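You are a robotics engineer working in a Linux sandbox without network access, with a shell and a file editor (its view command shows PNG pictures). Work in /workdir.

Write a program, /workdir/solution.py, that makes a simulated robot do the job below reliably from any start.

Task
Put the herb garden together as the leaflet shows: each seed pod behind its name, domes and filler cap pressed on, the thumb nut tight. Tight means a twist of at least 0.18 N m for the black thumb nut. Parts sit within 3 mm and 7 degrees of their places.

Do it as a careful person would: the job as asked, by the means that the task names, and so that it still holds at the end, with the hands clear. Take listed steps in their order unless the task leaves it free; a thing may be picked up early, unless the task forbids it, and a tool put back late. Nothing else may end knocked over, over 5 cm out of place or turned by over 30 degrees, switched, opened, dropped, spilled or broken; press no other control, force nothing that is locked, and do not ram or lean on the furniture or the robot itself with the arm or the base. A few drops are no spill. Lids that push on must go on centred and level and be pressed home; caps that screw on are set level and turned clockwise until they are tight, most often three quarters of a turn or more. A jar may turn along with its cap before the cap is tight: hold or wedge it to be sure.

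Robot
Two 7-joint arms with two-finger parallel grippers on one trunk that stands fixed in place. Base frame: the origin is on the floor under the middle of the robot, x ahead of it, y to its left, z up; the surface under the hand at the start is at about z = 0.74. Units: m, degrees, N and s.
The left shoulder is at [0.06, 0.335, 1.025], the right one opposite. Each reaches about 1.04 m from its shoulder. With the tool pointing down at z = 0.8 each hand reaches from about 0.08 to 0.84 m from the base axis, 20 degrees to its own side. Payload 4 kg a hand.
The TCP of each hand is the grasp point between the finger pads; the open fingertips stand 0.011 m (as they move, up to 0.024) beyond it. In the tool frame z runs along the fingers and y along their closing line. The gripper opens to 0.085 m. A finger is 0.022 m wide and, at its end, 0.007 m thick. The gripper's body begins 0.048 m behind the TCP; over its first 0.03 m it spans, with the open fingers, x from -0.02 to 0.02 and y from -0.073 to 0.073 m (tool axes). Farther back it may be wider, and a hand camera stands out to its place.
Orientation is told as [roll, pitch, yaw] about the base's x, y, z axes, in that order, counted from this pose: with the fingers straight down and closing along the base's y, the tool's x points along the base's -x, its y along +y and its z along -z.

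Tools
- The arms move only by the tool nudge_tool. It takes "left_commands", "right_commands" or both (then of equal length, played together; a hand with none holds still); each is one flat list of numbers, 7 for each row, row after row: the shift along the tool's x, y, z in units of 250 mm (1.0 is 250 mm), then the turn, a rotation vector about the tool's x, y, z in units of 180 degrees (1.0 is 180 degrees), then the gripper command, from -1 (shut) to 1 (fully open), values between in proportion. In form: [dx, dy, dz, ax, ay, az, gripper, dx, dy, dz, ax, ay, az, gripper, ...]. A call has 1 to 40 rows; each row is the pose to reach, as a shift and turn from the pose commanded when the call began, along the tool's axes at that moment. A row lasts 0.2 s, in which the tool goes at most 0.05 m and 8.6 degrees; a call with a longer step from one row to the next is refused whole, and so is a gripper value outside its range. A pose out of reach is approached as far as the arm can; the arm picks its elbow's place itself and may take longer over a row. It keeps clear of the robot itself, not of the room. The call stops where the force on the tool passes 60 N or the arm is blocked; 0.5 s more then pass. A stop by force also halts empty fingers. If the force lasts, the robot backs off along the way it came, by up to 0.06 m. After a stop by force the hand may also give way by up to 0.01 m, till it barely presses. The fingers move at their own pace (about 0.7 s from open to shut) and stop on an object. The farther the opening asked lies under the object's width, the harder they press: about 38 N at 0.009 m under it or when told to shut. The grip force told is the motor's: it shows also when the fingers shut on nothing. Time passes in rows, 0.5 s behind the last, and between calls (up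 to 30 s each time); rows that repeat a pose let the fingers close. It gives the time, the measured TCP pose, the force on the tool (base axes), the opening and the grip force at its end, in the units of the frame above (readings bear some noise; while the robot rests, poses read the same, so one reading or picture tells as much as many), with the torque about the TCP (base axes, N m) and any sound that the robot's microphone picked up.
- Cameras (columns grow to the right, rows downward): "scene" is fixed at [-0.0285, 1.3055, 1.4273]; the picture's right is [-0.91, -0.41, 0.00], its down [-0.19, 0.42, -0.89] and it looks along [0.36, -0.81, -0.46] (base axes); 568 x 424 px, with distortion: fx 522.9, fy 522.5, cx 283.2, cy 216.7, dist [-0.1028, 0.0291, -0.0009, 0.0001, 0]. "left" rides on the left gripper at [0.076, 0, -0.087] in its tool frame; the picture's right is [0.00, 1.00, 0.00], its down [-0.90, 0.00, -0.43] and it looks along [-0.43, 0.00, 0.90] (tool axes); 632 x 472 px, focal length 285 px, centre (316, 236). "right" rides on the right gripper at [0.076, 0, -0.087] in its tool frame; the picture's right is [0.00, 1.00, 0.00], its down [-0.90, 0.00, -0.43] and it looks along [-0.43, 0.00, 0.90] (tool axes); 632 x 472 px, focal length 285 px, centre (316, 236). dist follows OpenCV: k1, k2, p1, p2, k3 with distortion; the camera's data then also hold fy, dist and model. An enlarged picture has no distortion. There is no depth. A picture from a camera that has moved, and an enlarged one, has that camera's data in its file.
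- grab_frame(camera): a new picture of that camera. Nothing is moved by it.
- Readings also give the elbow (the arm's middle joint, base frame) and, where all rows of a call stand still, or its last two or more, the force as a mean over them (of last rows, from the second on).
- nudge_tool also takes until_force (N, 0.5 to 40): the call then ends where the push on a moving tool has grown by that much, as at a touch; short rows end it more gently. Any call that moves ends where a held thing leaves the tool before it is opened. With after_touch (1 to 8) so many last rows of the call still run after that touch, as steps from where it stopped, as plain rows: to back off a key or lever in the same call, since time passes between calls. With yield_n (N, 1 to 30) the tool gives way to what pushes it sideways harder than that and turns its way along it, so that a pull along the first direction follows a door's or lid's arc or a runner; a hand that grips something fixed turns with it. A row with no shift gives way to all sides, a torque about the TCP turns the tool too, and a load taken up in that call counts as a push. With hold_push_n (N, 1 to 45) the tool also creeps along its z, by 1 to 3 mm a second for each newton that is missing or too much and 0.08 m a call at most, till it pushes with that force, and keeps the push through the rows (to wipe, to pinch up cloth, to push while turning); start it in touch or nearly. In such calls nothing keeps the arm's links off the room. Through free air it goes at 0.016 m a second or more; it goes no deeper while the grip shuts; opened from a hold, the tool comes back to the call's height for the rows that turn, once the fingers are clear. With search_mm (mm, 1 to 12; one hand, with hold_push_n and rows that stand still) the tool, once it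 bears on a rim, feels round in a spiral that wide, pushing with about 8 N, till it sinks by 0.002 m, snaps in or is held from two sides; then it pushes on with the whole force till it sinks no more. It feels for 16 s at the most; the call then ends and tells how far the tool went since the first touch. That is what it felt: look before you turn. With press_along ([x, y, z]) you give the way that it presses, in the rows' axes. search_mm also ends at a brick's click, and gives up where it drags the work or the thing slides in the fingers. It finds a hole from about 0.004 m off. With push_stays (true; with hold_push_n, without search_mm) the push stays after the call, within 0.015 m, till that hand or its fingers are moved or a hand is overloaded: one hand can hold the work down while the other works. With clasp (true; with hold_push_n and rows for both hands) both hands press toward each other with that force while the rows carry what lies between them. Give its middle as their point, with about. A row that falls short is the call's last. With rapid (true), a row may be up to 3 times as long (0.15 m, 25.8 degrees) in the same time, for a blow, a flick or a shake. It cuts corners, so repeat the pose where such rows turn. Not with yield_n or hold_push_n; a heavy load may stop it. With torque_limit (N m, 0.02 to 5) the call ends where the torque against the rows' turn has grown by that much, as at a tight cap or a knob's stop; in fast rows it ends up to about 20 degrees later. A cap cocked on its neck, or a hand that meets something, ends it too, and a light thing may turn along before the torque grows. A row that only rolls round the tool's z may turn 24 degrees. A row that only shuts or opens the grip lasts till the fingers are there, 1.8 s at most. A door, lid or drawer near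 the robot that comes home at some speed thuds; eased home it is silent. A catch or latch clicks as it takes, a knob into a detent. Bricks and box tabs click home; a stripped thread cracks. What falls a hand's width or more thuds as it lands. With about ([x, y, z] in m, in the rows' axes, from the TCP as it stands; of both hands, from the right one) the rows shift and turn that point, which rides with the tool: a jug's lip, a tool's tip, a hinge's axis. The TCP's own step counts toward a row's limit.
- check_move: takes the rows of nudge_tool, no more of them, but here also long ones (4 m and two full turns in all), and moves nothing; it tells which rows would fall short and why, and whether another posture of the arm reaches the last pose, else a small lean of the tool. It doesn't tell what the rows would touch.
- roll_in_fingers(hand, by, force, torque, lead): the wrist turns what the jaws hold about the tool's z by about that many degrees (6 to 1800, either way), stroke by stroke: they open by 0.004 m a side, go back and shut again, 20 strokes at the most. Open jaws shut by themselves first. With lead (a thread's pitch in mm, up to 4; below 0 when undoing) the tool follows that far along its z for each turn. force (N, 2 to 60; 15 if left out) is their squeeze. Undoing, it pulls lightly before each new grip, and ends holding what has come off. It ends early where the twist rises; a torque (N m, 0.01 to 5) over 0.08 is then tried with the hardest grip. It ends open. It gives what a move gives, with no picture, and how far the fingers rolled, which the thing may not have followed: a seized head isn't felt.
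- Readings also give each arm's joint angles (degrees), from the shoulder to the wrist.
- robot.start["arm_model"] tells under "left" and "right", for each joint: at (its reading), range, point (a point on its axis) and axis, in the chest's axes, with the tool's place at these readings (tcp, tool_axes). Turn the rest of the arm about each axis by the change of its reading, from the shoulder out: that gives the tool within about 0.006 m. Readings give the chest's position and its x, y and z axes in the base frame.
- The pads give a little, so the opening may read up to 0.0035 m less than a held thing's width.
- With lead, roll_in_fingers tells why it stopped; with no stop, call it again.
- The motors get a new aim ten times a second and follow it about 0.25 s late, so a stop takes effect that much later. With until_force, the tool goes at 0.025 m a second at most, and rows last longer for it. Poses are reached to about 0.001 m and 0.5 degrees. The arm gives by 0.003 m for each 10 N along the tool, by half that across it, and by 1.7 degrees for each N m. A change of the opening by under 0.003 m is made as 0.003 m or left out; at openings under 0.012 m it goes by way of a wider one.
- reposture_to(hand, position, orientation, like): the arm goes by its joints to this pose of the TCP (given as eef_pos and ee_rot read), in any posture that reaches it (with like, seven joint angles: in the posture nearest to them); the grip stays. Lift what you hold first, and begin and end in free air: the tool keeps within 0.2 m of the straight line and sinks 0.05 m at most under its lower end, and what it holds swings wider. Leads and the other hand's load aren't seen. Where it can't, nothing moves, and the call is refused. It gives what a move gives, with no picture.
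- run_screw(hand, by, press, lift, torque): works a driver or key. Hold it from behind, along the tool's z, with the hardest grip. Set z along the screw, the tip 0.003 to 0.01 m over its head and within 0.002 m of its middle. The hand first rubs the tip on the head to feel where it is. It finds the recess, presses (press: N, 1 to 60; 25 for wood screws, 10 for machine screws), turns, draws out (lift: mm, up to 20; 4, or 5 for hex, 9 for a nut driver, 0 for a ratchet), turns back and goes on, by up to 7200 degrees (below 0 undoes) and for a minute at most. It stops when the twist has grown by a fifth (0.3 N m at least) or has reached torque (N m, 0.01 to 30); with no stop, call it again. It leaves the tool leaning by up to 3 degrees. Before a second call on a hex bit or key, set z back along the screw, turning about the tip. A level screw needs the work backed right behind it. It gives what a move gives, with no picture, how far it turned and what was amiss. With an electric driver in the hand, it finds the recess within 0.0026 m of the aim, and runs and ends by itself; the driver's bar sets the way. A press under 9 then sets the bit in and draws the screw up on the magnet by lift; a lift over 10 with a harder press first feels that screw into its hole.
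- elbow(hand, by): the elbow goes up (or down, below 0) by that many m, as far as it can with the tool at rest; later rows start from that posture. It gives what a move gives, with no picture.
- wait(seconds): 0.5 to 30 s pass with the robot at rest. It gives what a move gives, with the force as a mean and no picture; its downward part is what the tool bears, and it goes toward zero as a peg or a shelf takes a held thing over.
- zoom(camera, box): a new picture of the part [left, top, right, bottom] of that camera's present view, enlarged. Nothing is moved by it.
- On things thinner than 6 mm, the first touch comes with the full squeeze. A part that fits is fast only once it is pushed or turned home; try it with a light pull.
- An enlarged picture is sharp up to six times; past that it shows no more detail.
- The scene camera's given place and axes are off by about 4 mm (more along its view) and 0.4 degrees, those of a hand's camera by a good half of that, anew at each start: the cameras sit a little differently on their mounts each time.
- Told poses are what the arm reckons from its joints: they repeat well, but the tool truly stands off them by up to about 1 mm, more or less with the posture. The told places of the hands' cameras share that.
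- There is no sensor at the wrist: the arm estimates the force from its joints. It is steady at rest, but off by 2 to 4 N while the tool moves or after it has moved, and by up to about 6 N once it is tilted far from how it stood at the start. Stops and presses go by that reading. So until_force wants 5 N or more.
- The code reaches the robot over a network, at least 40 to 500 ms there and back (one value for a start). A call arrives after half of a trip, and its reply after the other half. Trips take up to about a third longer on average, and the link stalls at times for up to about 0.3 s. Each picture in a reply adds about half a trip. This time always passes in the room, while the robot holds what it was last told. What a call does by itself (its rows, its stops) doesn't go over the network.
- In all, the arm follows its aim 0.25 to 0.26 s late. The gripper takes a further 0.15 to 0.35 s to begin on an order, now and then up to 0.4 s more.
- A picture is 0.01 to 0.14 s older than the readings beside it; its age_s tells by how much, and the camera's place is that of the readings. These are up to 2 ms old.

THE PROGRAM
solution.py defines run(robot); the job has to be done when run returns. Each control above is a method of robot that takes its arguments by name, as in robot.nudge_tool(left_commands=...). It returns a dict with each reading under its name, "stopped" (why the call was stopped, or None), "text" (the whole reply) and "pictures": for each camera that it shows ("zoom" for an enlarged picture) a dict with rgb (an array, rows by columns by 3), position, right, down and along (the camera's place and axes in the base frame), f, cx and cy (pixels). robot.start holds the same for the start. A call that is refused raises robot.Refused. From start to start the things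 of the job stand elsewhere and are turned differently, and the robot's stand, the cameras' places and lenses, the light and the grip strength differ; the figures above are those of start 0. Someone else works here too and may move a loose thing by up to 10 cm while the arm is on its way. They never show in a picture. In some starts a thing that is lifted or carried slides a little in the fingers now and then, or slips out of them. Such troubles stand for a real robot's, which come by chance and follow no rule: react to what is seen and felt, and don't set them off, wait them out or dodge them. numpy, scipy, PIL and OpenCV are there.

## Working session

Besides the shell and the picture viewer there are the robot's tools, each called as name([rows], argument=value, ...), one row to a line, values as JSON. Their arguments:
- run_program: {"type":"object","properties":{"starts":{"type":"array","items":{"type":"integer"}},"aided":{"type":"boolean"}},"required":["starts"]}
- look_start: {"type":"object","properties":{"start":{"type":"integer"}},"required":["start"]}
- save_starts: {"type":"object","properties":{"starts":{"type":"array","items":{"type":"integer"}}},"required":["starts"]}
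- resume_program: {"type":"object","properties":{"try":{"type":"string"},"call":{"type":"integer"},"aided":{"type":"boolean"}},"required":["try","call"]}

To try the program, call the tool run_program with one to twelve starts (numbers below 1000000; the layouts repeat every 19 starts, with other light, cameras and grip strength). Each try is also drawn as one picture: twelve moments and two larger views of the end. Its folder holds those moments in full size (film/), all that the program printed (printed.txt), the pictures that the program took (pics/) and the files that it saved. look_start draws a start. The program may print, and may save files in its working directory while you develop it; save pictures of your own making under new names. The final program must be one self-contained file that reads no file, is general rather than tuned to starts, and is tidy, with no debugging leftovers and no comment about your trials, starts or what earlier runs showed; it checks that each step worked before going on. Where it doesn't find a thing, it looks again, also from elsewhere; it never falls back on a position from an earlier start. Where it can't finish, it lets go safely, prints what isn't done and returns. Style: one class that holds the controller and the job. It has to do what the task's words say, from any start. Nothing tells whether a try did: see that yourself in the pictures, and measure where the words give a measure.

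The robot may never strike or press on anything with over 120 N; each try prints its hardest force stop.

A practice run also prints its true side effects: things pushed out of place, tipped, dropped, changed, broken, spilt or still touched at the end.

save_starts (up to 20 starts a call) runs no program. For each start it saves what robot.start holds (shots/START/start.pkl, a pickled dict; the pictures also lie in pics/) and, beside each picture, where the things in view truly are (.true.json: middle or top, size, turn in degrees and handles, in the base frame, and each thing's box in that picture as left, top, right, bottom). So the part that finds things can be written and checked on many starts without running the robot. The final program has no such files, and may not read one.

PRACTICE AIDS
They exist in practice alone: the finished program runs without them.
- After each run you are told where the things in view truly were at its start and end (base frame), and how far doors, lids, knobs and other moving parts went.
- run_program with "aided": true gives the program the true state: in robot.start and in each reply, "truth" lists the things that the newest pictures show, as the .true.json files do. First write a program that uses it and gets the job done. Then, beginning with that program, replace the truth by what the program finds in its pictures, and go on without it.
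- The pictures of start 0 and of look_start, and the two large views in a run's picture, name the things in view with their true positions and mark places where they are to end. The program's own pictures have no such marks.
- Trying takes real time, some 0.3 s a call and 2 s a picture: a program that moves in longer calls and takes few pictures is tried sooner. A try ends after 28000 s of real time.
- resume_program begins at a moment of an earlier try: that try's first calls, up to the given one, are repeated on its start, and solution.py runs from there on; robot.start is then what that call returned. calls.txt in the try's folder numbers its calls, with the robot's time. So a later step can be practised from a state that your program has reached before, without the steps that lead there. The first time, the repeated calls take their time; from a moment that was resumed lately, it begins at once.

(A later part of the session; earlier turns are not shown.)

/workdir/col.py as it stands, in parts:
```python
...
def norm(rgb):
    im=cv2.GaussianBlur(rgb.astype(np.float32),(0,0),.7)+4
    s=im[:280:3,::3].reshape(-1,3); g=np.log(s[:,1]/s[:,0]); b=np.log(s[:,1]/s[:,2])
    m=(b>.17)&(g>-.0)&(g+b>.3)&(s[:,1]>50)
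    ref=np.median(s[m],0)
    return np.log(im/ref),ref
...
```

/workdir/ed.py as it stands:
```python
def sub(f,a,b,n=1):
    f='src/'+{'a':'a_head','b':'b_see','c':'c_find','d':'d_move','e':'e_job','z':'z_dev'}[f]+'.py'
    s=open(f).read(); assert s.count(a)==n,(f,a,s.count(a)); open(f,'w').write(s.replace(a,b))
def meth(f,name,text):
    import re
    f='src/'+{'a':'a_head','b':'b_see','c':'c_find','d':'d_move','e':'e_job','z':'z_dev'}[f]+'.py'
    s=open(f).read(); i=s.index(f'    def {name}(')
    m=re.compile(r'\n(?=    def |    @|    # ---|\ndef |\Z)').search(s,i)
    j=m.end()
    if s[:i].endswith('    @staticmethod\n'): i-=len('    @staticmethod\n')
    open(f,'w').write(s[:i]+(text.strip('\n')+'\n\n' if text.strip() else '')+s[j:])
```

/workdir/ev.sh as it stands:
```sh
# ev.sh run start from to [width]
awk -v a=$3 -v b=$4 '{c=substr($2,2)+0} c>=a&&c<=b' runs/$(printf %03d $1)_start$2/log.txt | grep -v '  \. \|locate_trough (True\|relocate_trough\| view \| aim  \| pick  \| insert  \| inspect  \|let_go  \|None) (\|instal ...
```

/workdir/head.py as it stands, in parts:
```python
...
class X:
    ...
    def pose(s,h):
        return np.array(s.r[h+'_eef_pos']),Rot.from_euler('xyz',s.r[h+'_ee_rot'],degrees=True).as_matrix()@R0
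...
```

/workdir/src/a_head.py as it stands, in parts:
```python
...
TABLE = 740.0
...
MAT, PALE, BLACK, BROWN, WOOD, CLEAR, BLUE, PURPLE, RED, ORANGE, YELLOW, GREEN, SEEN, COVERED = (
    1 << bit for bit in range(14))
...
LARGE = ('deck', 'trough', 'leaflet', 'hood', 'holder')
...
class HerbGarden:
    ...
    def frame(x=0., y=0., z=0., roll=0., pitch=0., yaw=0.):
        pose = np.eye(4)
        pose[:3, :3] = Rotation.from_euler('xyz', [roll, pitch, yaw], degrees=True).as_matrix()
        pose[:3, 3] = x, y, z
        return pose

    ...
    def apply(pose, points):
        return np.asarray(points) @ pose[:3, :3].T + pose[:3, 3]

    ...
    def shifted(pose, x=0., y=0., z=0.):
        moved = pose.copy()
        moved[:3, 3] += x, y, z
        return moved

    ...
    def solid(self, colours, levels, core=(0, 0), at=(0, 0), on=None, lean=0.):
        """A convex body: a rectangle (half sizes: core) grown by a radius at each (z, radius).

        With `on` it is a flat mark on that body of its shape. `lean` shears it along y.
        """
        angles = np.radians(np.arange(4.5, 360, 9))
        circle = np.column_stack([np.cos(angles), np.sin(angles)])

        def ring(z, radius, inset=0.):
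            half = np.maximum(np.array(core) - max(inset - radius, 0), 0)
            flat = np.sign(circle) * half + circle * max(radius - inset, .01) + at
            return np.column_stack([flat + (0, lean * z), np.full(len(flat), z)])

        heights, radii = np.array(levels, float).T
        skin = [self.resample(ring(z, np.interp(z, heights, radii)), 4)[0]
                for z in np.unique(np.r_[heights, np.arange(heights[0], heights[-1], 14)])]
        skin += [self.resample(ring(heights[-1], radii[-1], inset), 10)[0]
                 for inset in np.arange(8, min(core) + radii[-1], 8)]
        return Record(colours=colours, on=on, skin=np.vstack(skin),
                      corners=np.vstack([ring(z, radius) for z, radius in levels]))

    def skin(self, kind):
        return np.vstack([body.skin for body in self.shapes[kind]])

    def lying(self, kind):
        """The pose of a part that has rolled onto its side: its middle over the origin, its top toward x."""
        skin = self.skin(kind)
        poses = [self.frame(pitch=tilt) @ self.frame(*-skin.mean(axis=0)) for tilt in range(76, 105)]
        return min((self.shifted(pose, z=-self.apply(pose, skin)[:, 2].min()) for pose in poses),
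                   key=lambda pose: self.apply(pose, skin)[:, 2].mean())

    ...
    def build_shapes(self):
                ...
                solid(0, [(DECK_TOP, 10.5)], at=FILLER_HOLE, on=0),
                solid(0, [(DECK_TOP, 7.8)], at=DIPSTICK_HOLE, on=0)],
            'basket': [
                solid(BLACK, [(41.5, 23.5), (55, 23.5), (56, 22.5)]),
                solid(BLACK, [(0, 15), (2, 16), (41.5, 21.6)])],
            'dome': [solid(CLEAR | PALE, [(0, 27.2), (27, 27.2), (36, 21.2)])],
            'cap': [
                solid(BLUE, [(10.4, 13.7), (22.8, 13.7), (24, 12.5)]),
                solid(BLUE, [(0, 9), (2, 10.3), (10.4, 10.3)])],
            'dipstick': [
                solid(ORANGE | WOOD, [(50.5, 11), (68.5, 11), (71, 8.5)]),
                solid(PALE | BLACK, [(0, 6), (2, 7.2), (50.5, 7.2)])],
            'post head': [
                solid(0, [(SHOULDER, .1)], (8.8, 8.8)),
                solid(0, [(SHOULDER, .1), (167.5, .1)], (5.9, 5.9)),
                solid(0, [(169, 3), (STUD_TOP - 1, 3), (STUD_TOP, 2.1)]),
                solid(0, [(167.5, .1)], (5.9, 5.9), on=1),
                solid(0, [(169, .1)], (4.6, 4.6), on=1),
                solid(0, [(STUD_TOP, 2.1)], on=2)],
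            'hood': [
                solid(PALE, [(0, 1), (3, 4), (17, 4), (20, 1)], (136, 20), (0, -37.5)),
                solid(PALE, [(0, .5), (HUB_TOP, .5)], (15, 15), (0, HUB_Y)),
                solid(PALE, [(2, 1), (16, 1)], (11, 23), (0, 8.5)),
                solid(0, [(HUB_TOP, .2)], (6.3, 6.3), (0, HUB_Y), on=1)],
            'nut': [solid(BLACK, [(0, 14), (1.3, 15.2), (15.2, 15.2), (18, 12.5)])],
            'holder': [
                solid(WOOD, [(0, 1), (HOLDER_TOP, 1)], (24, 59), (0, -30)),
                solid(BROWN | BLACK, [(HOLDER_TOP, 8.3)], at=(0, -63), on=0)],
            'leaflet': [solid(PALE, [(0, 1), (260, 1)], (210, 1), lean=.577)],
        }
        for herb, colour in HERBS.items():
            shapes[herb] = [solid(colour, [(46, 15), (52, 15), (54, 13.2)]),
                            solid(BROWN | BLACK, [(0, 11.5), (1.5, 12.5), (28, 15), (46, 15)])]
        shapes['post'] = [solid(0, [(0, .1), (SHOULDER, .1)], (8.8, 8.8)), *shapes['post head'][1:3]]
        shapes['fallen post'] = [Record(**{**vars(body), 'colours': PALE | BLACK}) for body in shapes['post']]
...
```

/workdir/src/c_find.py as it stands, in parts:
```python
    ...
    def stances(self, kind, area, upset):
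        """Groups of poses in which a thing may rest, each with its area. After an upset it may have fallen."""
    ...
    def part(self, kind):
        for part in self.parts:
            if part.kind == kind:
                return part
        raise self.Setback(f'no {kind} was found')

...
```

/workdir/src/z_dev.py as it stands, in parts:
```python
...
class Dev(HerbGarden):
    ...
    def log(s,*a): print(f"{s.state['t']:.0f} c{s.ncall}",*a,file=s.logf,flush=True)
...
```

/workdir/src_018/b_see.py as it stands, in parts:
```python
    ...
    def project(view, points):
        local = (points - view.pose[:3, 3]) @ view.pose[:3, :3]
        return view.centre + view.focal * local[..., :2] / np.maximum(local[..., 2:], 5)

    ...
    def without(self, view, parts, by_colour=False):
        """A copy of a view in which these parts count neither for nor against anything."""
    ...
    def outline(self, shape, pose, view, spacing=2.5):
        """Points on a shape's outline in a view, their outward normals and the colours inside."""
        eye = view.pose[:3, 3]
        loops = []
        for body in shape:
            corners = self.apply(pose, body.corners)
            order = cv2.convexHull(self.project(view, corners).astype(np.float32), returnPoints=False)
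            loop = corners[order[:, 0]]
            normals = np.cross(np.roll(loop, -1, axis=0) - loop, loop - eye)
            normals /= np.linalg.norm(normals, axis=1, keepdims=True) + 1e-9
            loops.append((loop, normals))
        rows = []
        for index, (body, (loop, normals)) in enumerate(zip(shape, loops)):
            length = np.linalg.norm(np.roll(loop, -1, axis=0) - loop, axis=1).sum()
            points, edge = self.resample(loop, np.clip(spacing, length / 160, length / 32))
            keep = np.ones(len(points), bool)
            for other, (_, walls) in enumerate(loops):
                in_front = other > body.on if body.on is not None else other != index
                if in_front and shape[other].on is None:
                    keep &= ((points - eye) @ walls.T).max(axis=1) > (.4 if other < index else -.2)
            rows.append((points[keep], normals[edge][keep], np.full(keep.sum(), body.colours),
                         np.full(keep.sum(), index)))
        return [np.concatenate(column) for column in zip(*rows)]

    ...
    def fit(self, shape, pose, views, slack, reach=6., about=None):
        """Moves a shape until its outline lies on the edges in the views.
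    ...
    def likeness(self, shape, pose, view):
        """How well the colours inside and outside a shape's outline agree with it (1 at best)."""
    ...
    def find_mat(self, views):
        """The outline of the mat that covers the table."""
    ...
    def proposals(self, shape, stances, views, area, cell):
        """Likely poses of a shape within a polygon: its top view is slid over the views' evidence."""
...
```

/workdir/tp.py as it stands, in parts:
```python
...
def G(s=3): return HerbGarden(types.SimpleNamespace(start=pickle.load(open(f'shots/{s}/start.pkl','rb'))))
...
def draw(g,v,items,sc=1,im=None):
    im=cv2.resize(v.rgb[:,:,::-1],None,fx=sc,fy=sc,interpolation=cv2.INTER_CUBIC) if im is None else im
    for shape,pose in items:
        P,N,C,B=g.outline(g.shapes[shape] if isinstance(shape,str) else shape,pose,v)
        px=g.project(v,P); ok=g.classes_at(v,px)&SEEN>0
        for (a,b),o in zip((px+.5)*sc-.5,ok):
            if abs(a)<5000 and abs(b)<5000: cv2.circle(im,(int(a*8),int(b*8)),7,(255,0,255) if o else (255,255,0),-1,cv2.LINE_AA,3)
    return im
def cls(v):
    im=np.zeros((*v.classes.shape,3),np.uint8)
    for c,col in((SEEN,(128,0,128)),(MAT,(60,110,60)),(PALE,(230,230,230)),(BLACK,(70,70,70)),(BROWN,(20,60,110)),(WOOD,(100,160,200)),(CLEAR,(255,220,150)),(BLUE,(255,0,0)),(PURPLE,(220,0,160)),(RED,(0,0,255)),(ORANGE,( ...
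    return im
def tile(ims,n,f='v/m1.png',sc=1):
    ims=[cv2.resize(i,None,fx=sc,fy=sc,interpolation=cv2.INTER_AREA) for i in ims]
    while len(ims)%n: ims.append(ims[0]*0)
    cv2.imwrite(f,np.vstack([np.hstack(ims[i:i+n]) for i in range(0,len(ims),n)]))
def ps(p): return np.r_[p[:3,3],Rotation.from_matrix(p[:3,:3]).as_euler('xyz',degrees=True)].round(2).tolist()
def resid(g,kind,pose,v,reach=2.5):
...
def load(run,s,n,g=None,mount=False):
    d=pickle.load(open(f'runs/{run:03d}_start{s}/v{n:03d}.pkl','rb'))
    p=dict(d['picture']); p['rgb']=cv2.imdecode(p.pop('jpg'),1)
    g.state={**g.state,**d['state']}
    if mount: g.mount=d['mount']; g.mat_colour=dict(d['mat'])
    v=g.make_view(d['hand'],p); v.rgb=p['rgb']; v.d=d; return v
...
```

View /workdir/v/m1.png

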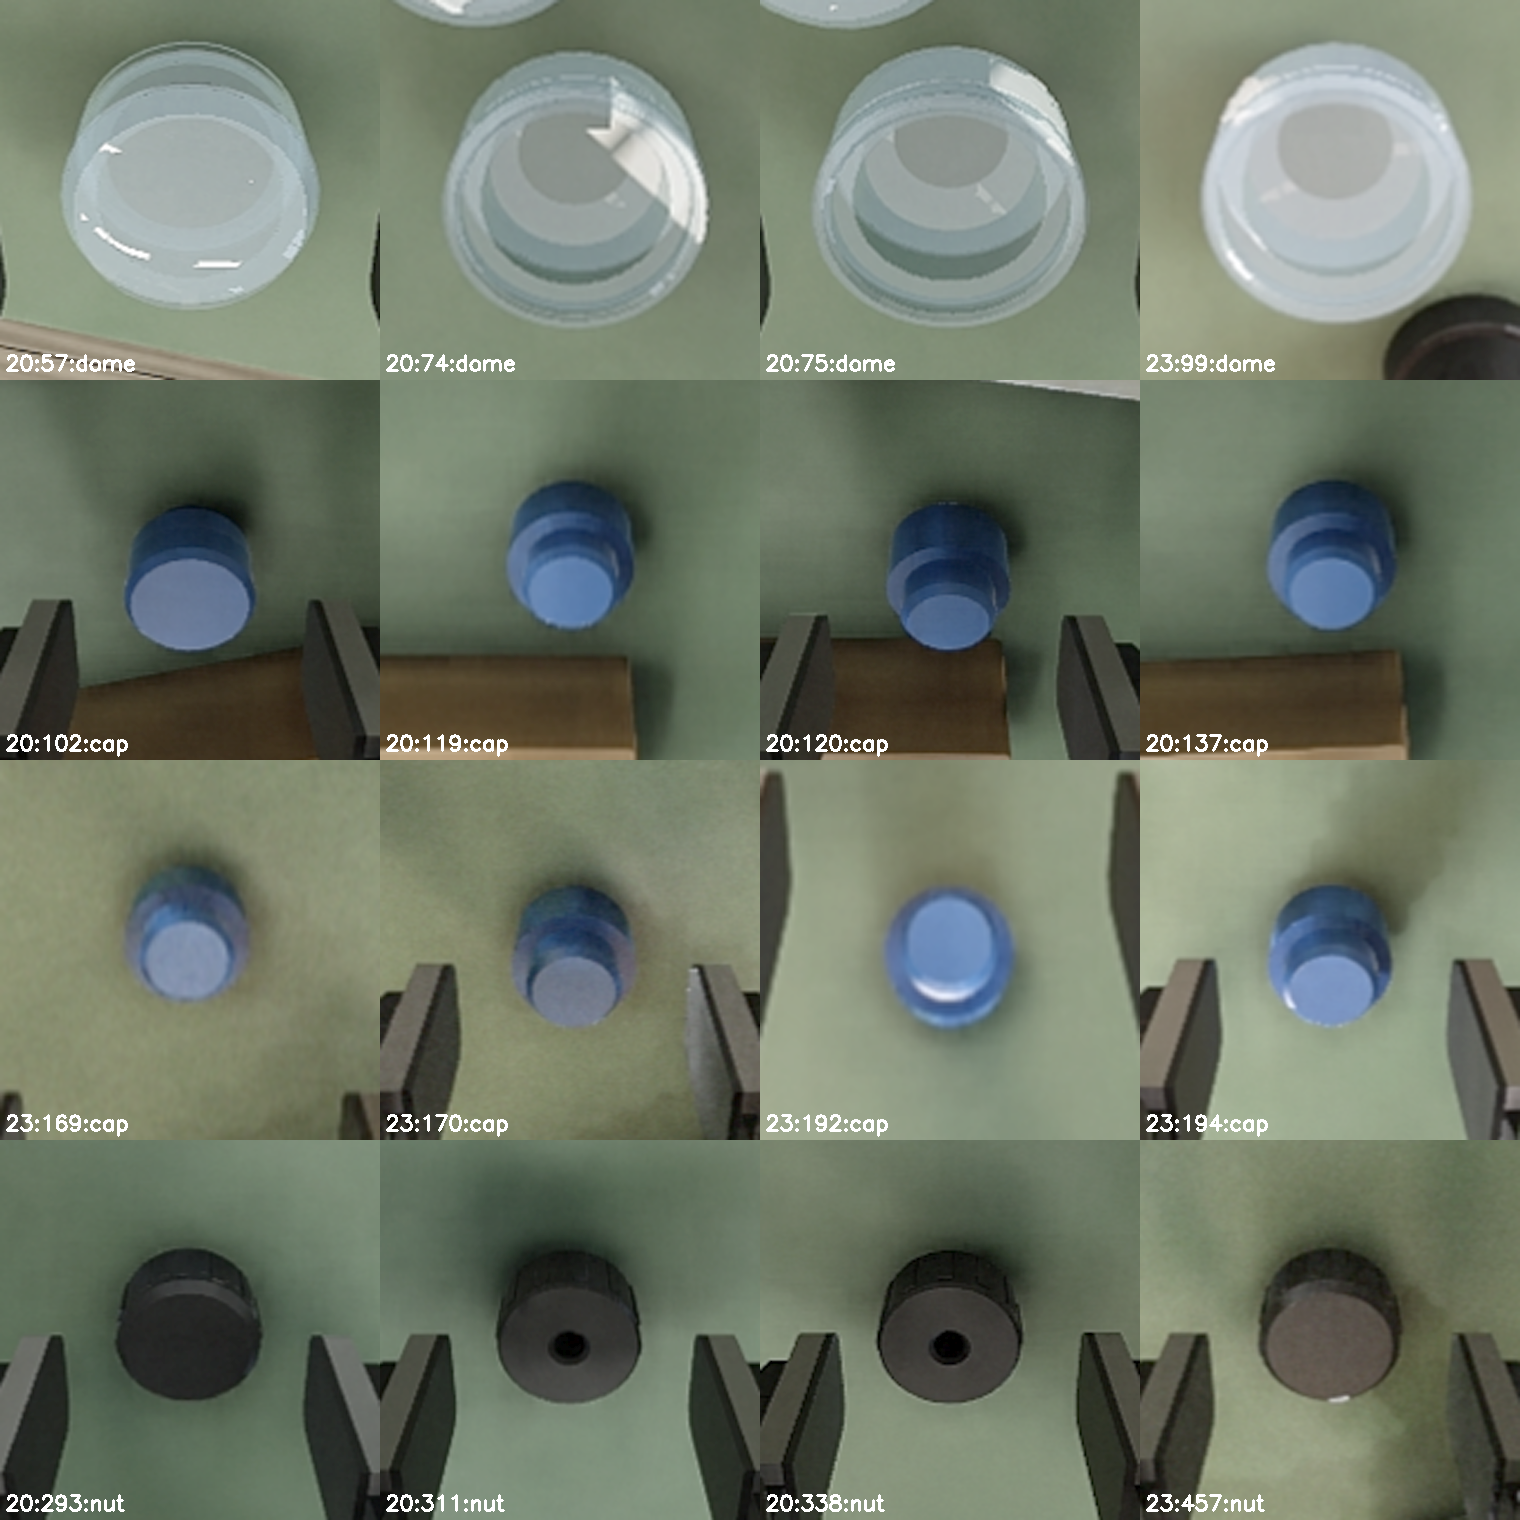

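```bash
cd /workdir; cp -r src src_019; python - <<'E'
from ed import *
sub('a',"""                solid(BLUE, [(0, 9), (2, 10.3), (10.4, 10.3)])],""","""                solid(BLUE, [(0, 9), (2, 10.3), (10.4, 10.3)]),
                solid(0, [(0, 8.8)], on=1)],""")
sub('a',"""            'nut': [solid(BLACK, [(0, 14), (1.3, 15.2), (15.2, 15.2), (18, 12.5)])],""","""            'nut': [
                solid(BLACK, [(0, 14), (1.3, 15.2), (15.2, 15.2), (18, 12.5)]),
                solid(0, [(0, 3.1)], on=0)],""")
sub('a',"""        With `on` it is a flat mark on that body of its shape. `lean` shears it along y.""","""        With `on` it is a flat mark on that body of its shape, on its underside if at z = 0.
        `lean` shears it along y.""")
sub('b',"""            keep = np.ones(len(points), bool)
""","""            underneath = body.on is not None and not body.corners[0, 2]
            keep = np.full(len(points), not underneath or (points[0] - eye) @ pose[:3, 2] > 0)
""")
meth('a','upright','''
    def inverted(self, kind):
        return self.frame(z=self.skin(kind)[:, 2].max(), pitch=180)

    @staticmethod
    def upright(pose):
        return pose[2, 2] > .8
''')
E
cat > t34.py <<'E'
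from tp import *
import sys,re,glob
# stance scores in close pick views
def stance_scores(g,v,kind,pose):
    shape=g.shapes[kind]; out=[]
    c=g.apply(pose,g.skin(kind).mean(0))
    for st in (np.eye(4),g.inverted(kind)):
        r=max((g.fit(shape,g.shifted(st,c[0]+dx,c[1]+dy,TABLE),[v],(4,4,0,0,0,0),6) for dx,dy in((0,0),)),key=lambda r:r.sharp)
        out.append((r.match,r.sharp,r.count,g.likeness(shape,r.pose,v)))
    return np.array(out)
def views(run,s,kinds):
    L=open(f'runs/{run:03d}_start{s}/log.txt').read().split('\n')
    for a,b in zip(L,L[1:]):
        m=re.search(r'view (\d+) \w+ pick',a); k=re.search(r"locate \('(\w+)', (\w+), \[.*?\], (\[.*?\])",b)
        if m and k and k[1] in kinds: yield int(m[1]),k[1],eval(k[3])
if __name__=='__main__':
    run=int(sys.argv[1]); kinds=sys.argv[2].split(',')
    for s in map(int,sys.argv[3:]):
        g=G(s%19)
        for n,k,p in views(run,s,kinds):
            if p[2]>745: continue
            v=load(run,s,n,g,True); P=g.frame(*p)
            parts=[Record(kind=kk,pose=q) for kk,q,pl in v.d['parts'] if kk!='post' and np.linalg.norm(q[:2,3]-P[:2,3])>12]
            S=stance_scores(g,g.without(v,parts,True),k,P)
            print(s,n,k,'up',S[0].round(2).tolist(),'inv',S[1].round(2).tolist())
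E
python t34.py 19 dome,cap,nut 20 23
```

```text
20 56 dome up [0.99, 0.72, 88.0, 0.9] inv [0.55, 0.43, 49.0, 0.3]
20 57 dome up [0.99, 0.72, 93.0, 0.82] inv [0.55, 0.42, 49.0, 0.19]
20 74 dome up [0.91, 0.38, 81.0, 0.84] inv [0.98, 0.8, 87.0, 0.93]
20 75 dome up [0.8, 0.31, 75.0, 0.83] inv [1.0, 0.82, 89.0, 0.9]
20 94 dome up [0.8, 0.34, 71.0, 0.83] inv [0.98, 0.84, 87.0, 0.93]
20 95 dome up [0.84, 0.24, 79.0, 0.83] inv [1.0, 0.84, 89.0, 0.94]
20 101 cap up [1.0, 0.79, 44.0, 0.91] inv [0.65, 0.4, 48.0, 0.89]
20 102 cap up [0.98, 0.66, 43.0, 0.89] inv [0.63, 0.42, 49.0, 0.9]
20 119 cap up [0.77, 0.45, 33.0, 0.87] inv [1.0, 0.79, 79.0, 0.9]
20 120 cap up [0.67, 0.33, 31.0, 0.9] inv [0.99, 0.75, 78.0, 0.91]
20 138 cap up [0.91, 0.45, 40.0, 0.91] inv [0.97, 0.78, 74.0, 0.89]
20 139 cap up [0.73, 0.32, 33.0, 0.83] inv [0.97, 0.75, 75.0, 0.88]
20 156 cap up [0.74, 0.44, 32.0, 0.87] inv [0.97, 0.78, 76.0, 0.9]
20 157 cap up [0.64, 0.32, 30.0, 0.9] inv [1.0, 0.72, 80.0, 0.91]
20 292 nut up [1.0, 0.78, 49.0, 0.91] inv [0.6, 0.48, 49.0, 0.91]
20 293 nut up [1.0, 0.78, 49.0, 0.91] inv [0.6, 0.48, 49.0, 0.91]
20 310 nut up [0.98, 0.69, 48.0, 0.91] inv [0.77, 0.5, 62.0, 0.91]
20 311 nut up [0.78, 0.51, 38.0, 0.9] inv [0.88, 0.5, 71.0, 0.91]
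20 337 nut up [1.0, 0.78, 49.0, 0.91] inv [0.77, 0.55, 62.0, 0.91]
20 338 nut up [0.9, 0.63, 44.0, 0.91] inv [0.88, 0.55, 71.0, 0.91]
20 364 nut up [1.0, 0.79, 49.0, 0.91] inv [0.79, 0.59, 63.0, 0.91]
20 365 nut up [0.9, 0.63, 44.0, 0.91] inv [0.9, 0.54, 72.0, 0.91]
23 80 dome up [1.0, 0.88, 89.0, 0.94] inv [0.58, 0.4, 52.0, 0.64]
23 81 dome up [1.0, 0.88, 95.0, 0.94] inv [0.52, 0.27, 46.0, 0.28]
23 98 dome up [0.55, 0.33, 49.0, 0.76] inv [1.0, 0.86, 89.0, 0.94]
23 99 dome up [0.51, 0.32, 45.0, 0.78] inv [1.0, 0.87, 89.0, 0.94]
23 100 dome up [0.51, 0.33, 45.0, 0.79] inv [0.99, 0.87, 88.0, 0.94]
23 101 dome up [0.54, 0.25, 48.0, 0.78] inv [1.0, 0.85, 89.0, 0.94]
23 102 dome up [0.54, 0.37, 48.0, 0.78] inv [1.0, 0.85, 89.0, 0.94]
23 103 dome up [0.53, 0.3, 47.0, 0.8] inv [1.0, 0.88, 89.0, 0.94]
23 104 dome up [0.48, 0.28, 43.0, 0.76] inv [0.99, 0.84, 88.0, 0.94]
23 121 dome up [0.54, 0.36, 48.0, 0.75] inv [1.0, 0.83, 89.0, 0.94]
23 122 dome up [0.53, 0.29, 47.0, 0.79] inv [1.0, 0.86, 89.0, 0.94]
23 123 dome up [0.56, 0.24, 50.0, 0.78] inv [1.0, 0.85, 89.0, 0.94]
23 124 dome up [0.56, 0.27, 50.0, 0.77] inv [0.99, 0.87, 88.0, 0.94]
23 125 dome up [0.7, 0.32, 66.0, 0.78] inv [1.0, 0.89, 89.0, 0.94]
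23 147 dome up [0.99, 0.78, 88.0, 0.94] inv [0.6, 0.43, 53.0, 0.45]
23 148 dome up [1.0, 0.77, 94.0, 0.94] inv [0.54, 0.42, 48.0, 0.28]
23 151 cap up [0.93, 0.72, 41.0, 0.91] inv [0.6, 0.37, 43.0, 0.88]
23 152 cap up [1.0, 0.75, 43.0, 0.87] inv [0.73, 0.42, 56.0, 0.9]
23 169 cap up [0.61, 0.38, 27.0, 0.59] inv [0.99, 0.65, 72.0, 0.75]
23 170 cap up [0.67, 0.4, 29.0, 0.63] inv [1.0, 0.71, 78.0, 0.73]
23 193 cap up [0.98, 0.4, 43.0, 0.91] inv [0.93, 0.79, 69.0, 0.87]
23 194 cap up [0.64, 0.5, 27.0, 0.85] inv [1.0, 0.85, 77.0, 0.9]
23 438 nut up [1.0, 0.7, 49.0, 0.91] inv [0.62, 0.44, 50.0, 0.91]
23 439 nut up [1.0, 0.7, 49.0, 0.9] inv [0.68, 0.46, 55.0, 0.91]
23 456 nut up [1.0, 0.8, 49.0, 0.91] inv [0.66, 0.5, 53.0, 0.91]
23 457 nut up [0.96, 0.66, 47.0, 0.91] inv [0.64, 0.43, 52.0, 0.91]
```

```bash
cd /workdir; cat > t35.py <<'E'
from t34 import *
data=[]
for s,ns in((20,(310,311,337,338,364,365,292,293)),(23,(438,439,456,457))):
    for n,k,p in views(19,s,['nut']):
        if n in ns:
            g=G(s%19); v=load(19,s,n,g,True); data.append((g,v,g.frame(*p),n))
g,v,P,n=data[5]
ims=[]
for g,v,P,n in data[2:6]:
    r=g.fit(g.shapes['nut'],g.shifted(g.inverted('nut'),P[0,3],P[1,3],TABLE),[v],(4,4,0,0,0,0),6)
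    print(n,resid(g,'nut',r.pose,v))
    im=draw(g,v,[('nut',r.pose)],8); u=(g.project(v,r.pose[:3,3])*8).astype(int); ims.append(im[u[1]-330:u[1]+270,u[0]-300:u[0]+300])
tile([np.uint8(255*(i/255.)**.6) for i in ims],2)
for lv in ([(0,14),(1.3,15.2),(15.2,15.2),(18,12.5)],[(0,14.5),(1.3,15.2),(15.2,15.2),(18,12.5)],[(0,15),(15.2,15.2),(18,12.5)]):
  for hr in(2.8,3.1,3.5,3.9,4.3):
    o=[]
    for g,v,P,n in data:
        g.shapes['nut']=[g.solid(BLACK,lv),g.solid(0,[(0,hr)],on=0)]
        S=stance_scores(g,v,'nut',P); o.append(f'{S[0,1]:.2f}/{S[1,1]:.2f}')
    print(lv[0],hr,*o)
E
python t35.py
```

```text
310 0:[0.2, -0.1, 0.2, 0.1] 1:[0.4, -0.1, 1.2, 1.0]
311 0:[0.2, 0.1, 0.5, 0.2] 1:[0.1, -0.3, 1.0, 0.4]
337 0:[0.1, -0.0, 0.1, 0.1] 1:[0.2, -0.1, 1.1, 1.1]
338 0:[0.1, -0.1, 0.6, -0.0] 1:[0.2, -0.6, 1.0, 0.9]
(0, 14) 2.8 0.78/0.48 0.78/0.48 0.69/0.46 0.51/0.46 0.78/0.51 0.63/0.51 0.79/0.54 0.63/0.51 0.70/0.44 0.70/0.47 0.80/0.49 0.66/0.44
(0, 14) 3.1 0.78/0.48 0.78/0.48 0.69/0.50 0.51/0.50 0.78/0.55 0.63/0.55 0.79/0.59 0.63/0.54 0.70/0.44 0.70/0.46 0.80/0.50 0.66/0.43
(0, 14) 3.5 0.78/0.49 0.78/0.49 0.69/0.61 0.51/0.53 0.78/0.66 0.63/0.60 0.79/0.69 0.63/0.58 0.70/0.44 0.70/0.48 0.80/0.49 0.66/0.43
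(0, 14) 3.9 0.78/0.49 0.78/0.48 0.69/0.76 0.51/0.61 0.78/0.81 0.63/0.71 0.79/0.80 0.63/0.69 0.70/0.44 0.70/0.46 0.80/0.49 0.66/0.43
(0, 14) 4.3 0.78/0.48 0.78/0.48 0.69/0.80 0.51/0.67 0.78/0.84 0.63/0.76 0.79/0.83 0.63/0.78 0.70/0.44 0.70/0.46 0.80/0.49 0.66/0.43
(0, 14.5) 2.8 0.78/0.49 0.78/0.48 0.69/0.46 0.51/0.49 0.78/0.51 0.63/0.52 0.79/0.54 0.63/0.52 0.70/0.44 0.70/0.46 0.79/0.49 0.66/0.42
(0, 14.5) 3.1 0.78/0.48 0.78/0.47 0.69/0.50 0.51/0.52 0.78/0.55 0.63/0.57 0.79/0.59 0.63/0.55 0.70/0.44 0.70/0.46 0.79/0.50 0.66/0.41
(0, 14.5) 3.5 0.78/0.49 0.78/0.47 0.69/0.61 0.51/0.55 0.78/0.66 0.63/0.63 0.79/0.68 0.63/0.61 0.70/0.44 0.70/0.46 0.79/0.49 0.66/0.41
(0, 14.5) 3.9 0.78/0.49 0.78/0.47 0.69/0.76 0.51/0.61 0.78/0.81 0.63/0.71 0.79/0.80 0.63/0.71 0.70/0.44 0.70/0.46 0.79/0.49 0.66/0.41
(0, 14.5) 4.3 0.78/0.48 0.78/0.47 0.69/0.80 0.51/0.66 0.78/0.84 0.63/0.76 0.79/0.83 0.63/0.79 0.70/0.44 0.70/0.45 0.79/0.49 0.66/0.41
(0, 15) 2.8 0.77/0.45 0.77/0.40 0.69/0.48 0.51/0.50 0.78/0.50 0.67/0.52 0.76/0.54 0.64/0.51 0.68/0.43 0.70/0.40 0.76/0.47 0.65/0.37
(0, 15) 3.1 0.77/0.46 0.77/0.40 0.69/0.54 0.51/0.56 0.78/0.56 0.67/0.59 0.76/0.61 0.64/0.58 0.68/0.43 0.70/0.41 0.76/0.48 0.65/0.37
(0, 15) 3.5 0.77/0.45 0.77/0.39 0.69/0.61 0.51/0.59 0.78/0.65 0.67/0.64 0.76/0.67 0.64/0.63 0.68/0.42 0.70/0.40 0.76/0.47 0.65/0.38
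(0, 15) 3.9 0.77/0.45 0.77/0.40 0.69/0.75 0.51/0.57 0.78/0.79 0.67/0.65 0.76/0.77 0.64/0.66 0.68/0.43 0.70/0.40 0.76/0.47 0.65/0.37
(0, 15) 4.3 0.77/0.45 0.77/0.40 0.69/0.78 0.51/0.60 0.78/0.82 0.67/0.69 0.76/0.80 0.64/0.72 0.68/0.44 0.70/0.41 0.76/0.47 0.65/0.37
```

View /workdir/v/m1.png

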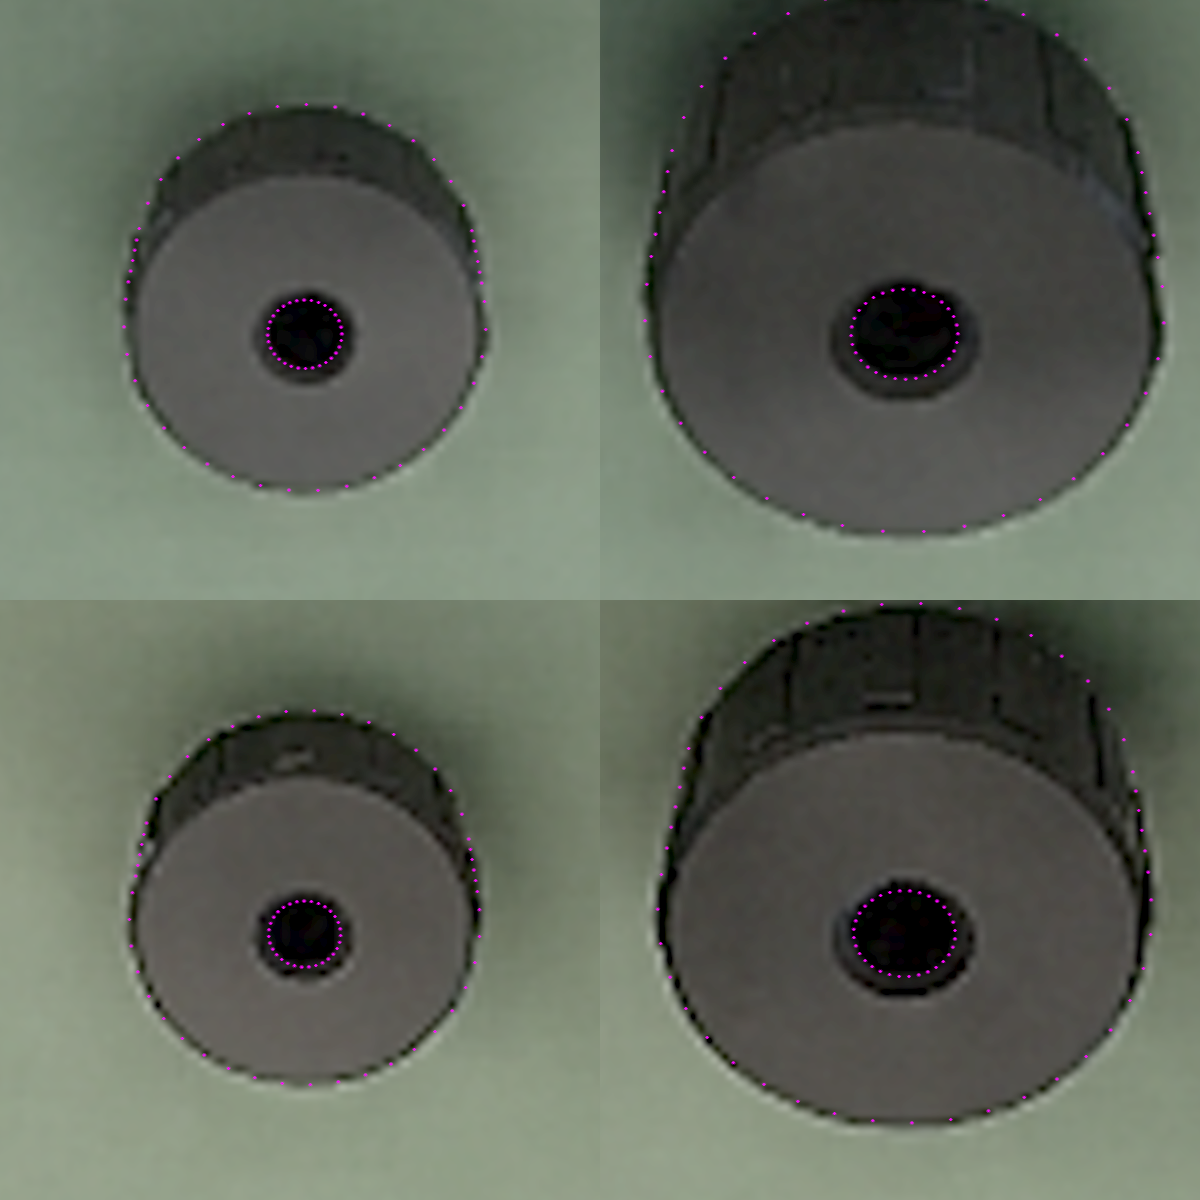

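```bash
cd /workdir; python - <<'E'
from ed import *
sub('a',"solid(0, [(0, 3.1)], on=0)","solid(0, [(0, 4.2)], on=0)")
E
cat t32.py; sh ev.sh 19 20 555 712 170 | head -40; grep -n 'view.*recover' runs/019_start20/log.txt | awk '{printf "%s:%s ", $2,$4}'; echo;  sh ev.sh 19 23 801 992 170 | head -50; grep -n 'view.*recover' runs/019_start23/log.txt | awk '{printf "%s:%s ", $2,$4}' | tr ' ' '\n' | awk -F'[c:]' '$2>800&&$2<1000' | tr '\n' ' '
```

```text
from tp import *
g=G(51%19); V=[load(18,51,n,g,True) for n in range(49,57)]
for k in ROUND+('post',): print(k,ps(g.lying(k)))
g.parts=[Record(kind=q,pose=p,place=pl) for q,p,pl in V[0].d['parts'] if pl or q=='trough']; g.steps=[Record(part=g.part('deck'))]
g.mat=g.find_mat(V); g.verbose=1; t=time.time()
g.take_stock(V,g.missing(),True); print(time.time()-t,g.missing())
for p in g.parts:
    if not p.place: print(p.kind,ps(p.pose))
c555 DROP post 4
c557 aim RAISED the post slipped out of the fingers
c594 recover basket dipstick dome 603 -78 837 -54 90 0.0 err2 4 -20.9 yaw15 tilt180
c594 plan_pick post left 270 0 34 1 
c597 locate_top post False 0.19 37 669 344 746 0 0 -90.0 err-42 -55 87.5 yaw-125 tilt90
c634 recover basket dipstick dome 598 -77 837 23 90 0.0 err2 -17 -20.9 yaw15 tilt180
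c634 plan_pick post left 270 0 34 1 
c637 locate_top post False 0.18 32 669 345 746 0 0 -90.0 err-42 -55 87.5 yaw-125 tilt90
c674 recover basket dipstick post 638 452 748 35 90 0.0 err0 0 -0.1 yaw-125 tilt90 dome 609 -79 837 -76 90 0.0 err1 6 -20.9 yaw15 tilt180 cap 784 451 753 111 90 0.0 
c674 plan_pick post left 180 90 34 6 366 87 748 -70 90 0.0
c677 locate post True 0.88 0.94 0.92 638 453 748 35 90 0.0 err0 1 -0.1 yaw-125 tilt90
c679 locate post True 0.86 0.85 0.74 636 454 748 35 90 0.0 err-1 2 -0.1 yaw-125 tilt90
c683 locate_held -131 0 18 -1 -89 -178.8 err0 -1 -0.0 yaw-20 tilt90
c687 plan_pick post left 180 53 34 3 
c690 locate post True 0.83 1 0.9 365 85 748 -70 90 0.0 err0 -3 -0.1 yaw-20 tilt90
c692 locate post True 0.82 1 0.75 363 80 748 -70 90 0.0 err-2 -8 -0.1 yaw-20 tilt90
c692 plan_pick post left 180 53 34 3 
c694 locate post True 0.85 1 0.89 365 85 748 -70 90 0.0 err0 -3 -0.1 yaw-20 tilt90
c696 locate post True 0.83 1 0.73 364 83 748 -70 90 0.0 err-1 -5 -0.1 yaw-20 tilt90
c700 locate_held -104 1 102 179 -53 -0.3 err0 0 -7.3 yaw-79 tilt0
c706 is_seated post True 0.98 1.25 0.0 err0 0 0.5 yaw-79 tilt0
c706 install post
c706 plan_pick hood left 270 0 40 3 
c708 locate hood True 0.75 0.91 0.81 622 528 740 0 0 -8.1 err0 0 -0.0 yaw-8 tilt0
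c710 locate hood True 0.72 0.76 0.81 622 527 740 0 0 -7.6 err0 0 -0.0 yaw-8 tilt0
c712 DROP hood 1
c49:18 c51:19 c53:20 c55:21 c58:22 c60:23 c62:24 c64:25 c96:32 c98:33 c100:34 c102:35 c105:36 c107:37 c109:38 c111:39 c113:40 c115:41 c117:42 c119:43 c122:44 c124:45 c126:46 c128:47 c168:58 c170:59 c172:60 c174:61 c177:62 c179:63 c181:64 c183:65 c185:66 c187:67 c189:68 c191:69 c194:70 c196:71 c198:72 c200:73 c223:78 c225:79 c227:80 c229:81 c232:82 c234:83 c236:84 c238:85 c240:86 c242:87 c244:88 c246:89 c249:90 c251:91 c253:92 c255:93 c299:103 c301:104 c303:105 c305:106 c308:107 c310:108 c312:109 c314:110 c316:111 c318:112 c320:113 c322:114 c325:115 c327:116 c329:117 c331:118 c344:121 c346:122 c348:123 c350:124 c353:125 c355:126 c357:127 c359:128 c361:129 c363:130 c365:131 c367:132 c370:133 c372:134 c374:135 c376:136 c391:140 c393:141 c395:142 c397:143 c400:144 c402:145 c404:146 c406:147 c408:148 c410:149 c412:150 c414:151 c417:152 c419:153 c421:154 c423:155 c444:160 c446:161 c448:162 c450:163 c453:164 c455:165 c457:166 c459:167 c461:168 c463:169 c465:170 c467:171 c470:172 c472:173 c474:174 c476:175 c480:176 c482:177 c484:178 c486:179 c489:180 c491:181 c493:182 c495:183 c497:184 c499:185 c501:186 c503:187 c506:188 c508:189 c510:190 c512:191 c516:192 c518:193 c520:194 c522:195 c525:196 c527:197 c529:198 c531:199 c533:200 c535:201 c537:202 c539:203 c542:204 c544:205 c546:206 c548:207 c562:210 c564:211 c566:212 c568:213 c571:214 c573:215 c575:216 c577:217 c579:218 c581:219 c583:220 c585:221 c588:222 c590:223 c592:224 c594:225 c602:227 c604:228 c606:229 c608:230 c611:231 c613:232 c615:233 c617:234 c619:235 c621:236 c623:237 c625:238 c628:239 c630:240 c632:241 c634:242 c642:244 c644:245 c646:246 c648:247 c651:248 c653:249 c655:250 c657:251 c659:252 c661:253 c663:254 c665:255 c668:256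 c670:257 c672:258 c674:259 c719:271 c721:272 c723:273 c725:274 c728:275 c730:276 c732:277 c734:278 c736:279 c738:280 c740:281 c742:282 c745:283 c747:284 c749:285 c751:286 c781:294 c783:295 c785:296 c787:297 c790:298 c792:299 c794:300 c796:301 c798:302 c800:303 c802:304 c804:305 c807:306 c809:307 c811:308 c813:309 c863:321 c865:322 c867:323 c869:324 c872:325 c874:326 c876:327 c878:328 c880:329 c882:330 c884:331 c886:332 c889:333 c891:334 c893:335 c895:336 c943:348 c945:349 c947:350 c949:351 c952:352 c954:353 c956:354 c958:355 c960:356 c962:357 c964:358 c966:359 c969:360 c971:361 c973:362 c975:363 
c801 DROP post 2
c803 aim RAISED the post slipped out of the fingers
c840 recover basket cap 455 -293 753 -75 90 0.0  dipstick 810 142 747 0 86 63.3 
c840 plan_pick post left 270 0 34 1 
c843 locate_top post False 0.24 116 719 345 746 0 0 -89.9 
c880 recover basket cap 459 -265 753 91 90 0.0  dipstick 810 142 747 0 86 63.5 
c880 plan_pick post left 270 0 34 1 
c883 locate_top post False 0.24 117 719 345 746 0 0 -89.9 
c920 recover basket post 695 435 748 37 90 0.0  dipstick 810 142 747 0 86 63.5 
c920 plan_pick post left 180 108 27 15 626 252 748 70 90 0.0
c923 locate post True 0.85 0.84 0.67 694 435 748 37 90 0.0 
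c925 locate post True 0.79 0.68 0.57 694 435 748 37 90 0.0 
c929 locate_held -122 -1 -17 0 -72 -178.9 
c933 plan_pick post left 180 122 34 7 626 252 748 70 90 0.0
c936 locate post True 0.91 0.68 0.84 626 251 748 69 90 0.0 
c938 locate post True 0.86 0.57 0.68 625 253 748 69 90 0.0 
c942 locate_held -110 -1 -47 0 -57 -179.6 
c946 plan_pick post left 180 122 34 7 626 252 748 70 90 0.0
c949 locate post True 0.96 0 0.76 625 250 748 69 90 0.0 
c951 locate post True 0.91 0.57 0.67 625 251 748 69 90 0.0 
c955 locate_held -111 0 -45 0 -58 179.6 
c959 plan_pick post left 180 122 34 7 626 252 748 70 90 0.0
c962 locate post True 0.82 0.69 0.82 626 251 748 69 90 0.0 
c964 locate post True 0.91 0.57 0.76 626 252 748 69 90 0.0 
c968 locate_held -111 0 -45 0 -57 -179.7 
c972 plan_pick post left 180 72 27 20 526 -312 748 -70 90 0.0
c975 locate post True 0 1 0.76 627 252 748 69 90 0.0 
c977 locate post True 0.89 1 0.81 627 252 748 69 90 0.0 
c981 locate_held -122 0 59 -179 -72 -0.3 
c985 SKIP no hand can bring the post to its place
c985 plan_pick hood left 90 8 40 13 680 -80 740 0 0 60.0
c988 locate hood True 0.87 1 0.9 659 510 740 0 0 -155.4 
c990 locate hood True 0.81 1 0.88 659 509 740 0 0 -155.3 
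c992 DROP hood 1
c808:278 c810:279 c812:280 c814:281 c817:282 c819:283 c821:284 c823:285 c825:286 c827:287 c829:288 c831:289 c834:290 c836:291 c838:292 c840:293 c848:295 c850:296 c852:297 c854:298 c857:299 c859:300 c861:301 c863:302 c865:303 c867:304 c869:305 c871:306 c874:307 c876:308 c878:309 c880:310 c888:312 c890:313 c892:314 c894:315 c897:316 c899:317 c901:318 c903:319 c905:320 c907:321 c909:322 c911:323 c914:324 c916:325 c918:326 c920:327 c999:345 
```

```bash
cd /workdir; cat > t36.py <<'E'
from tp import *
import sys
ims=[]
for s,n0,tr in((20,210,(638,452,35)),(20,244,(638,452,35)),(23,278,(695,435,37)),(23,312,(695,435,37))):
    g=G(s%19); V=[load(19,s,n,g,True) for n in range(n0,n0+8)]
    g.parts=[Record(kind=q,pose=p,place=pl) for q,p,pl in V[0].d['parts'] if pl or q in LARGE]; g.steps=[Record(part=g.part('deck'))]
    g.mat=g.find_mat(V); W=[g.without(v,g.parts,True) for v in V]
    shape=g.shapes['fallen post']; L=g.lying('post')
    T=g.frame(tr[0],tr[1],748.8,0,90,0); T=g.frame(tr[0],tr[1],748.8,yaw=tr[2])@g.frame(pitch=90)
    for P in (T,g.frame(tr[0],tr[1],748.8,yaw=tr[2]+180)@g.frame(pitch=90),g.frame(tr[0],tr[1],748.8,yaw=-tr[2])@g.frame(pitch=90)):
        r=g.fit(shape,P,W,(8,8,0,0,0,8),8); print(s,n0,ps(r.pose),round(r.match,2),round(r.sharp,2),[round(g.likeness(shape,r.pose,v),2) for v in W if g.fit(shape,r.pose,[v],(1,1,0,0,0,1),4).shown>.3])
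    for st,area in g.stances('post',g.mat,True):
        for P in g.proposals(shape,st,W,area,4):
            r=g.fit(shape,P,W,(8,8,0,0,0,8),8); print('   prop',ps(P),round(r.match,2),round(r.sharp,2),[round(g.likeness(shape,r.pose,v),2) for v in W if g.fit(shape,r.pose,[v],(1,1,0,0,0,1),4).shown>.3])
    ims+=[V[6].rgb[:,:,::-1],cls(W[6])]
tile(ims,4,sc=.7)
E
python t36.py
```

```text
20 210 [640.42, 441.94, 748.8, -39.94, 90.0, 0.0] 0.15 0.08 [np.float64(-0.75), np.float64(-0.69)]
20 210 [633.42, 448.12, 748.8, 144.62, 90.0, 0.0] 0.04 0.01 [np.float64(-0.93), np.float64(-0.97), np.float64(-0.99), np.float64(-0.99), np.float64(-0.96)]
20 210 [638.39, 452.82, 748.8, 35.5, 90.0, 0.0] 0.72 0.48 [np.float64(0.14), np.float64(-0.3), np.float64(-0.12), np.float64(0.93)]
   prop [790.2, 336.05, 748.9, -140.0, 90.0, 0.0] 0.42 0.3 [np.float64(-0.21), np.float64(-0.04), np.float64(0.16), np.float64(0.33)]
   prop [622.2, 452.15, 748.9, 30.0, 90.0, 0.0] 0.53 0.36 [np.float64(0.01), np.float64(-0.28), np.float64(-0.01), np.float64(0.57)]
   prop [766.2, 356.05, 748.9, -140.0, 90.0, 0.0] 0.52 0.36 [np.float64(-0.06), np.float64(-0.43), np.float64(-0.07), np.float64(0.2)]
   prop [814.2, 316.05, 748.9, -140.0, 90.0, 0.0] 0.37 0.23 [np.float64(-0.12), np.float64(-0.1), np.float64(-0.1), np.float64(0.2)]
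   prop [339.07, -174.95, 748.9, -90.0, 90.0, 0.0] 0.45 0.26 [np.float64(0.3), np.float64(0.42), np.float64(-0.28), np.float64(0.29), np.float64(0.39), np.float64(0.35)]
20 244 [640.42, 442.45, 748.8, -39.39, 90.0, 0.0] 0.14 0.08 [np.float64(-0.75), np.float64(-0.68)]
20 244 [631.87, 448.38, 748.8, 144.5, 90.0, 0.0] 0.04 0.01 [np.float64(-0.93), np.float64(-0.97), np.float64(-0.98), np.float64(-0.99), np.float64(-0.97)]
20 244 [638.93, 452.76, 748.8, 35.45, 90.0, 0.0] 0.68 0.4 [np.float64(0.0), np.float64(-0.29), np.float64(-0.09), np.float64(0.9)]
   prop [792.2, 336.05, 748.9, -140.0, 90.0, 0.0] 0.42 0.27 [np.float64(-0.2), np.float64(-0.06), np.float64(0.1), np.float64(0.32)]
   prop [620.2, 452.15, 748.9, 30.0, 90.0, 0.0] 0.51 0.29 [np.float64(0.15), np.float64(-0.39), np.float64(-0.04), np.float64(0.52)]
   prop [816.2, 316.05, 748.9, -140.0, 90.0, 0.0] 0.35 0.22 [np.float64(-0.16), np.float64(-0.18), np.float64(-0.09), np.float64(0.22)]
   prop [768.2, 356.05, 748.9, -140.0, 90.0, 0.0] 0.52 0.31 [np.float64(-0.14), np.float64(-0.33), np.float64(-0.18), np.float64(0.26)]
   prop [596.2, 472.15, 748.9, 30.0, 90.0, 0.0] 0.42 0.26 [np.float64(-0.02), np.float64(-0.01), np.float64(-0.04), np.float64(0.37)]
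23 278 [699.96, 428.45, 748.8, -40.31, 90.0, 0.0] 0.09 0.05 [np.float64(-0.76), np.float64(-0.81)]
23 278 [696.68, 434.13, 748.8, 143.84, 90.0, 0.0] 0.02 0.02 [np.float64(-0.91), np.float64(-0.89), np.float64(-0.87), np.float64(-0.91), np.float64(-0.98)]
23 278 [695.32, 435.62, 748.8, 37.9, 90.0, 0.0] 0.79 0.47 [np.float64(-0.01), np.float64(0.73)]
   prop [696.0, 442.15, 748.9, 40.0, 90.0, 0.0] 0.79 0.47 [np.float64(-0.01), np.float64(0.73)]
   prop [834.2, 324.05, 748.9, -140.0, 90.0, 0.0] 0.51 0.29 [np.float64(-0.45), np.float64(0.1), np.float64(0.32)]
   prop [668.0, 462.15, 748.9, 40.0, 90.0, 0.0] 0.54 0.29 [np.float64(-0.03), np.float64(0.13)]
   prop [810.2, 344.05, 748.9, -140.0, 90.0, 0.0] 0.65 0.38 [np.float64(-0.24), np.float64(0.06)]
   prop [858.2, 304.05, 748.9, -140.0, 90.0, 0.0] 0.38 0.21 [np.float64(0.01), np.float64(0.22)]
23 312 [702.69, 431.75, 748.8, -40.72, 90.0, 0.0] 0.08 0.06 [np.float64(-0.79), np.float64(-0.84)]
23 312 [694.44, 434.31, 748.8, 143.2, 90.0, 0.0] 0.02 0.02 [np.float64(-0.92), np.float64(-0.95), np.float64(-0.91), np.float64(-0.93), np.float64(-0.98)]
23 312 [695.29, 435.68, 748.8, 37.86, 90.0, 0.0] 0.83 0.51 [np.float64(0.32), np.float64(0.74)]
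   prop [696.0, 442.15, 748.9, 40.0, 90.0, 0.0] 0.83 0.51 [np.float64(0.32), np.float64(0.74)]
   prop [834.2, 324.05, 748.9, -140.0, 90.0, 0.0] 0.53 0.32 [np.float64(-0.09), np.float64(-0.32), np.float64(0.13), np.float64(0.4)]
   prop [672.0, 462.15, 748.9, 40.0, 90.0, 0.0] 0.58 0.33 [np.float64(-0.05), np.float64(0.17)]
   prop [858.2, 304.05, 748.9, -140.0, 90.0, 0.0] 0.4 0.23 [np.float64(0.15), np.float64(0.13), np.float64(0.2)]
   prop [810.2, 344.05, 748.9, -140.0, 90.0, 0.0] 0.69 0.42 [np.float64(-0.12), np.float64(0.1)]
```

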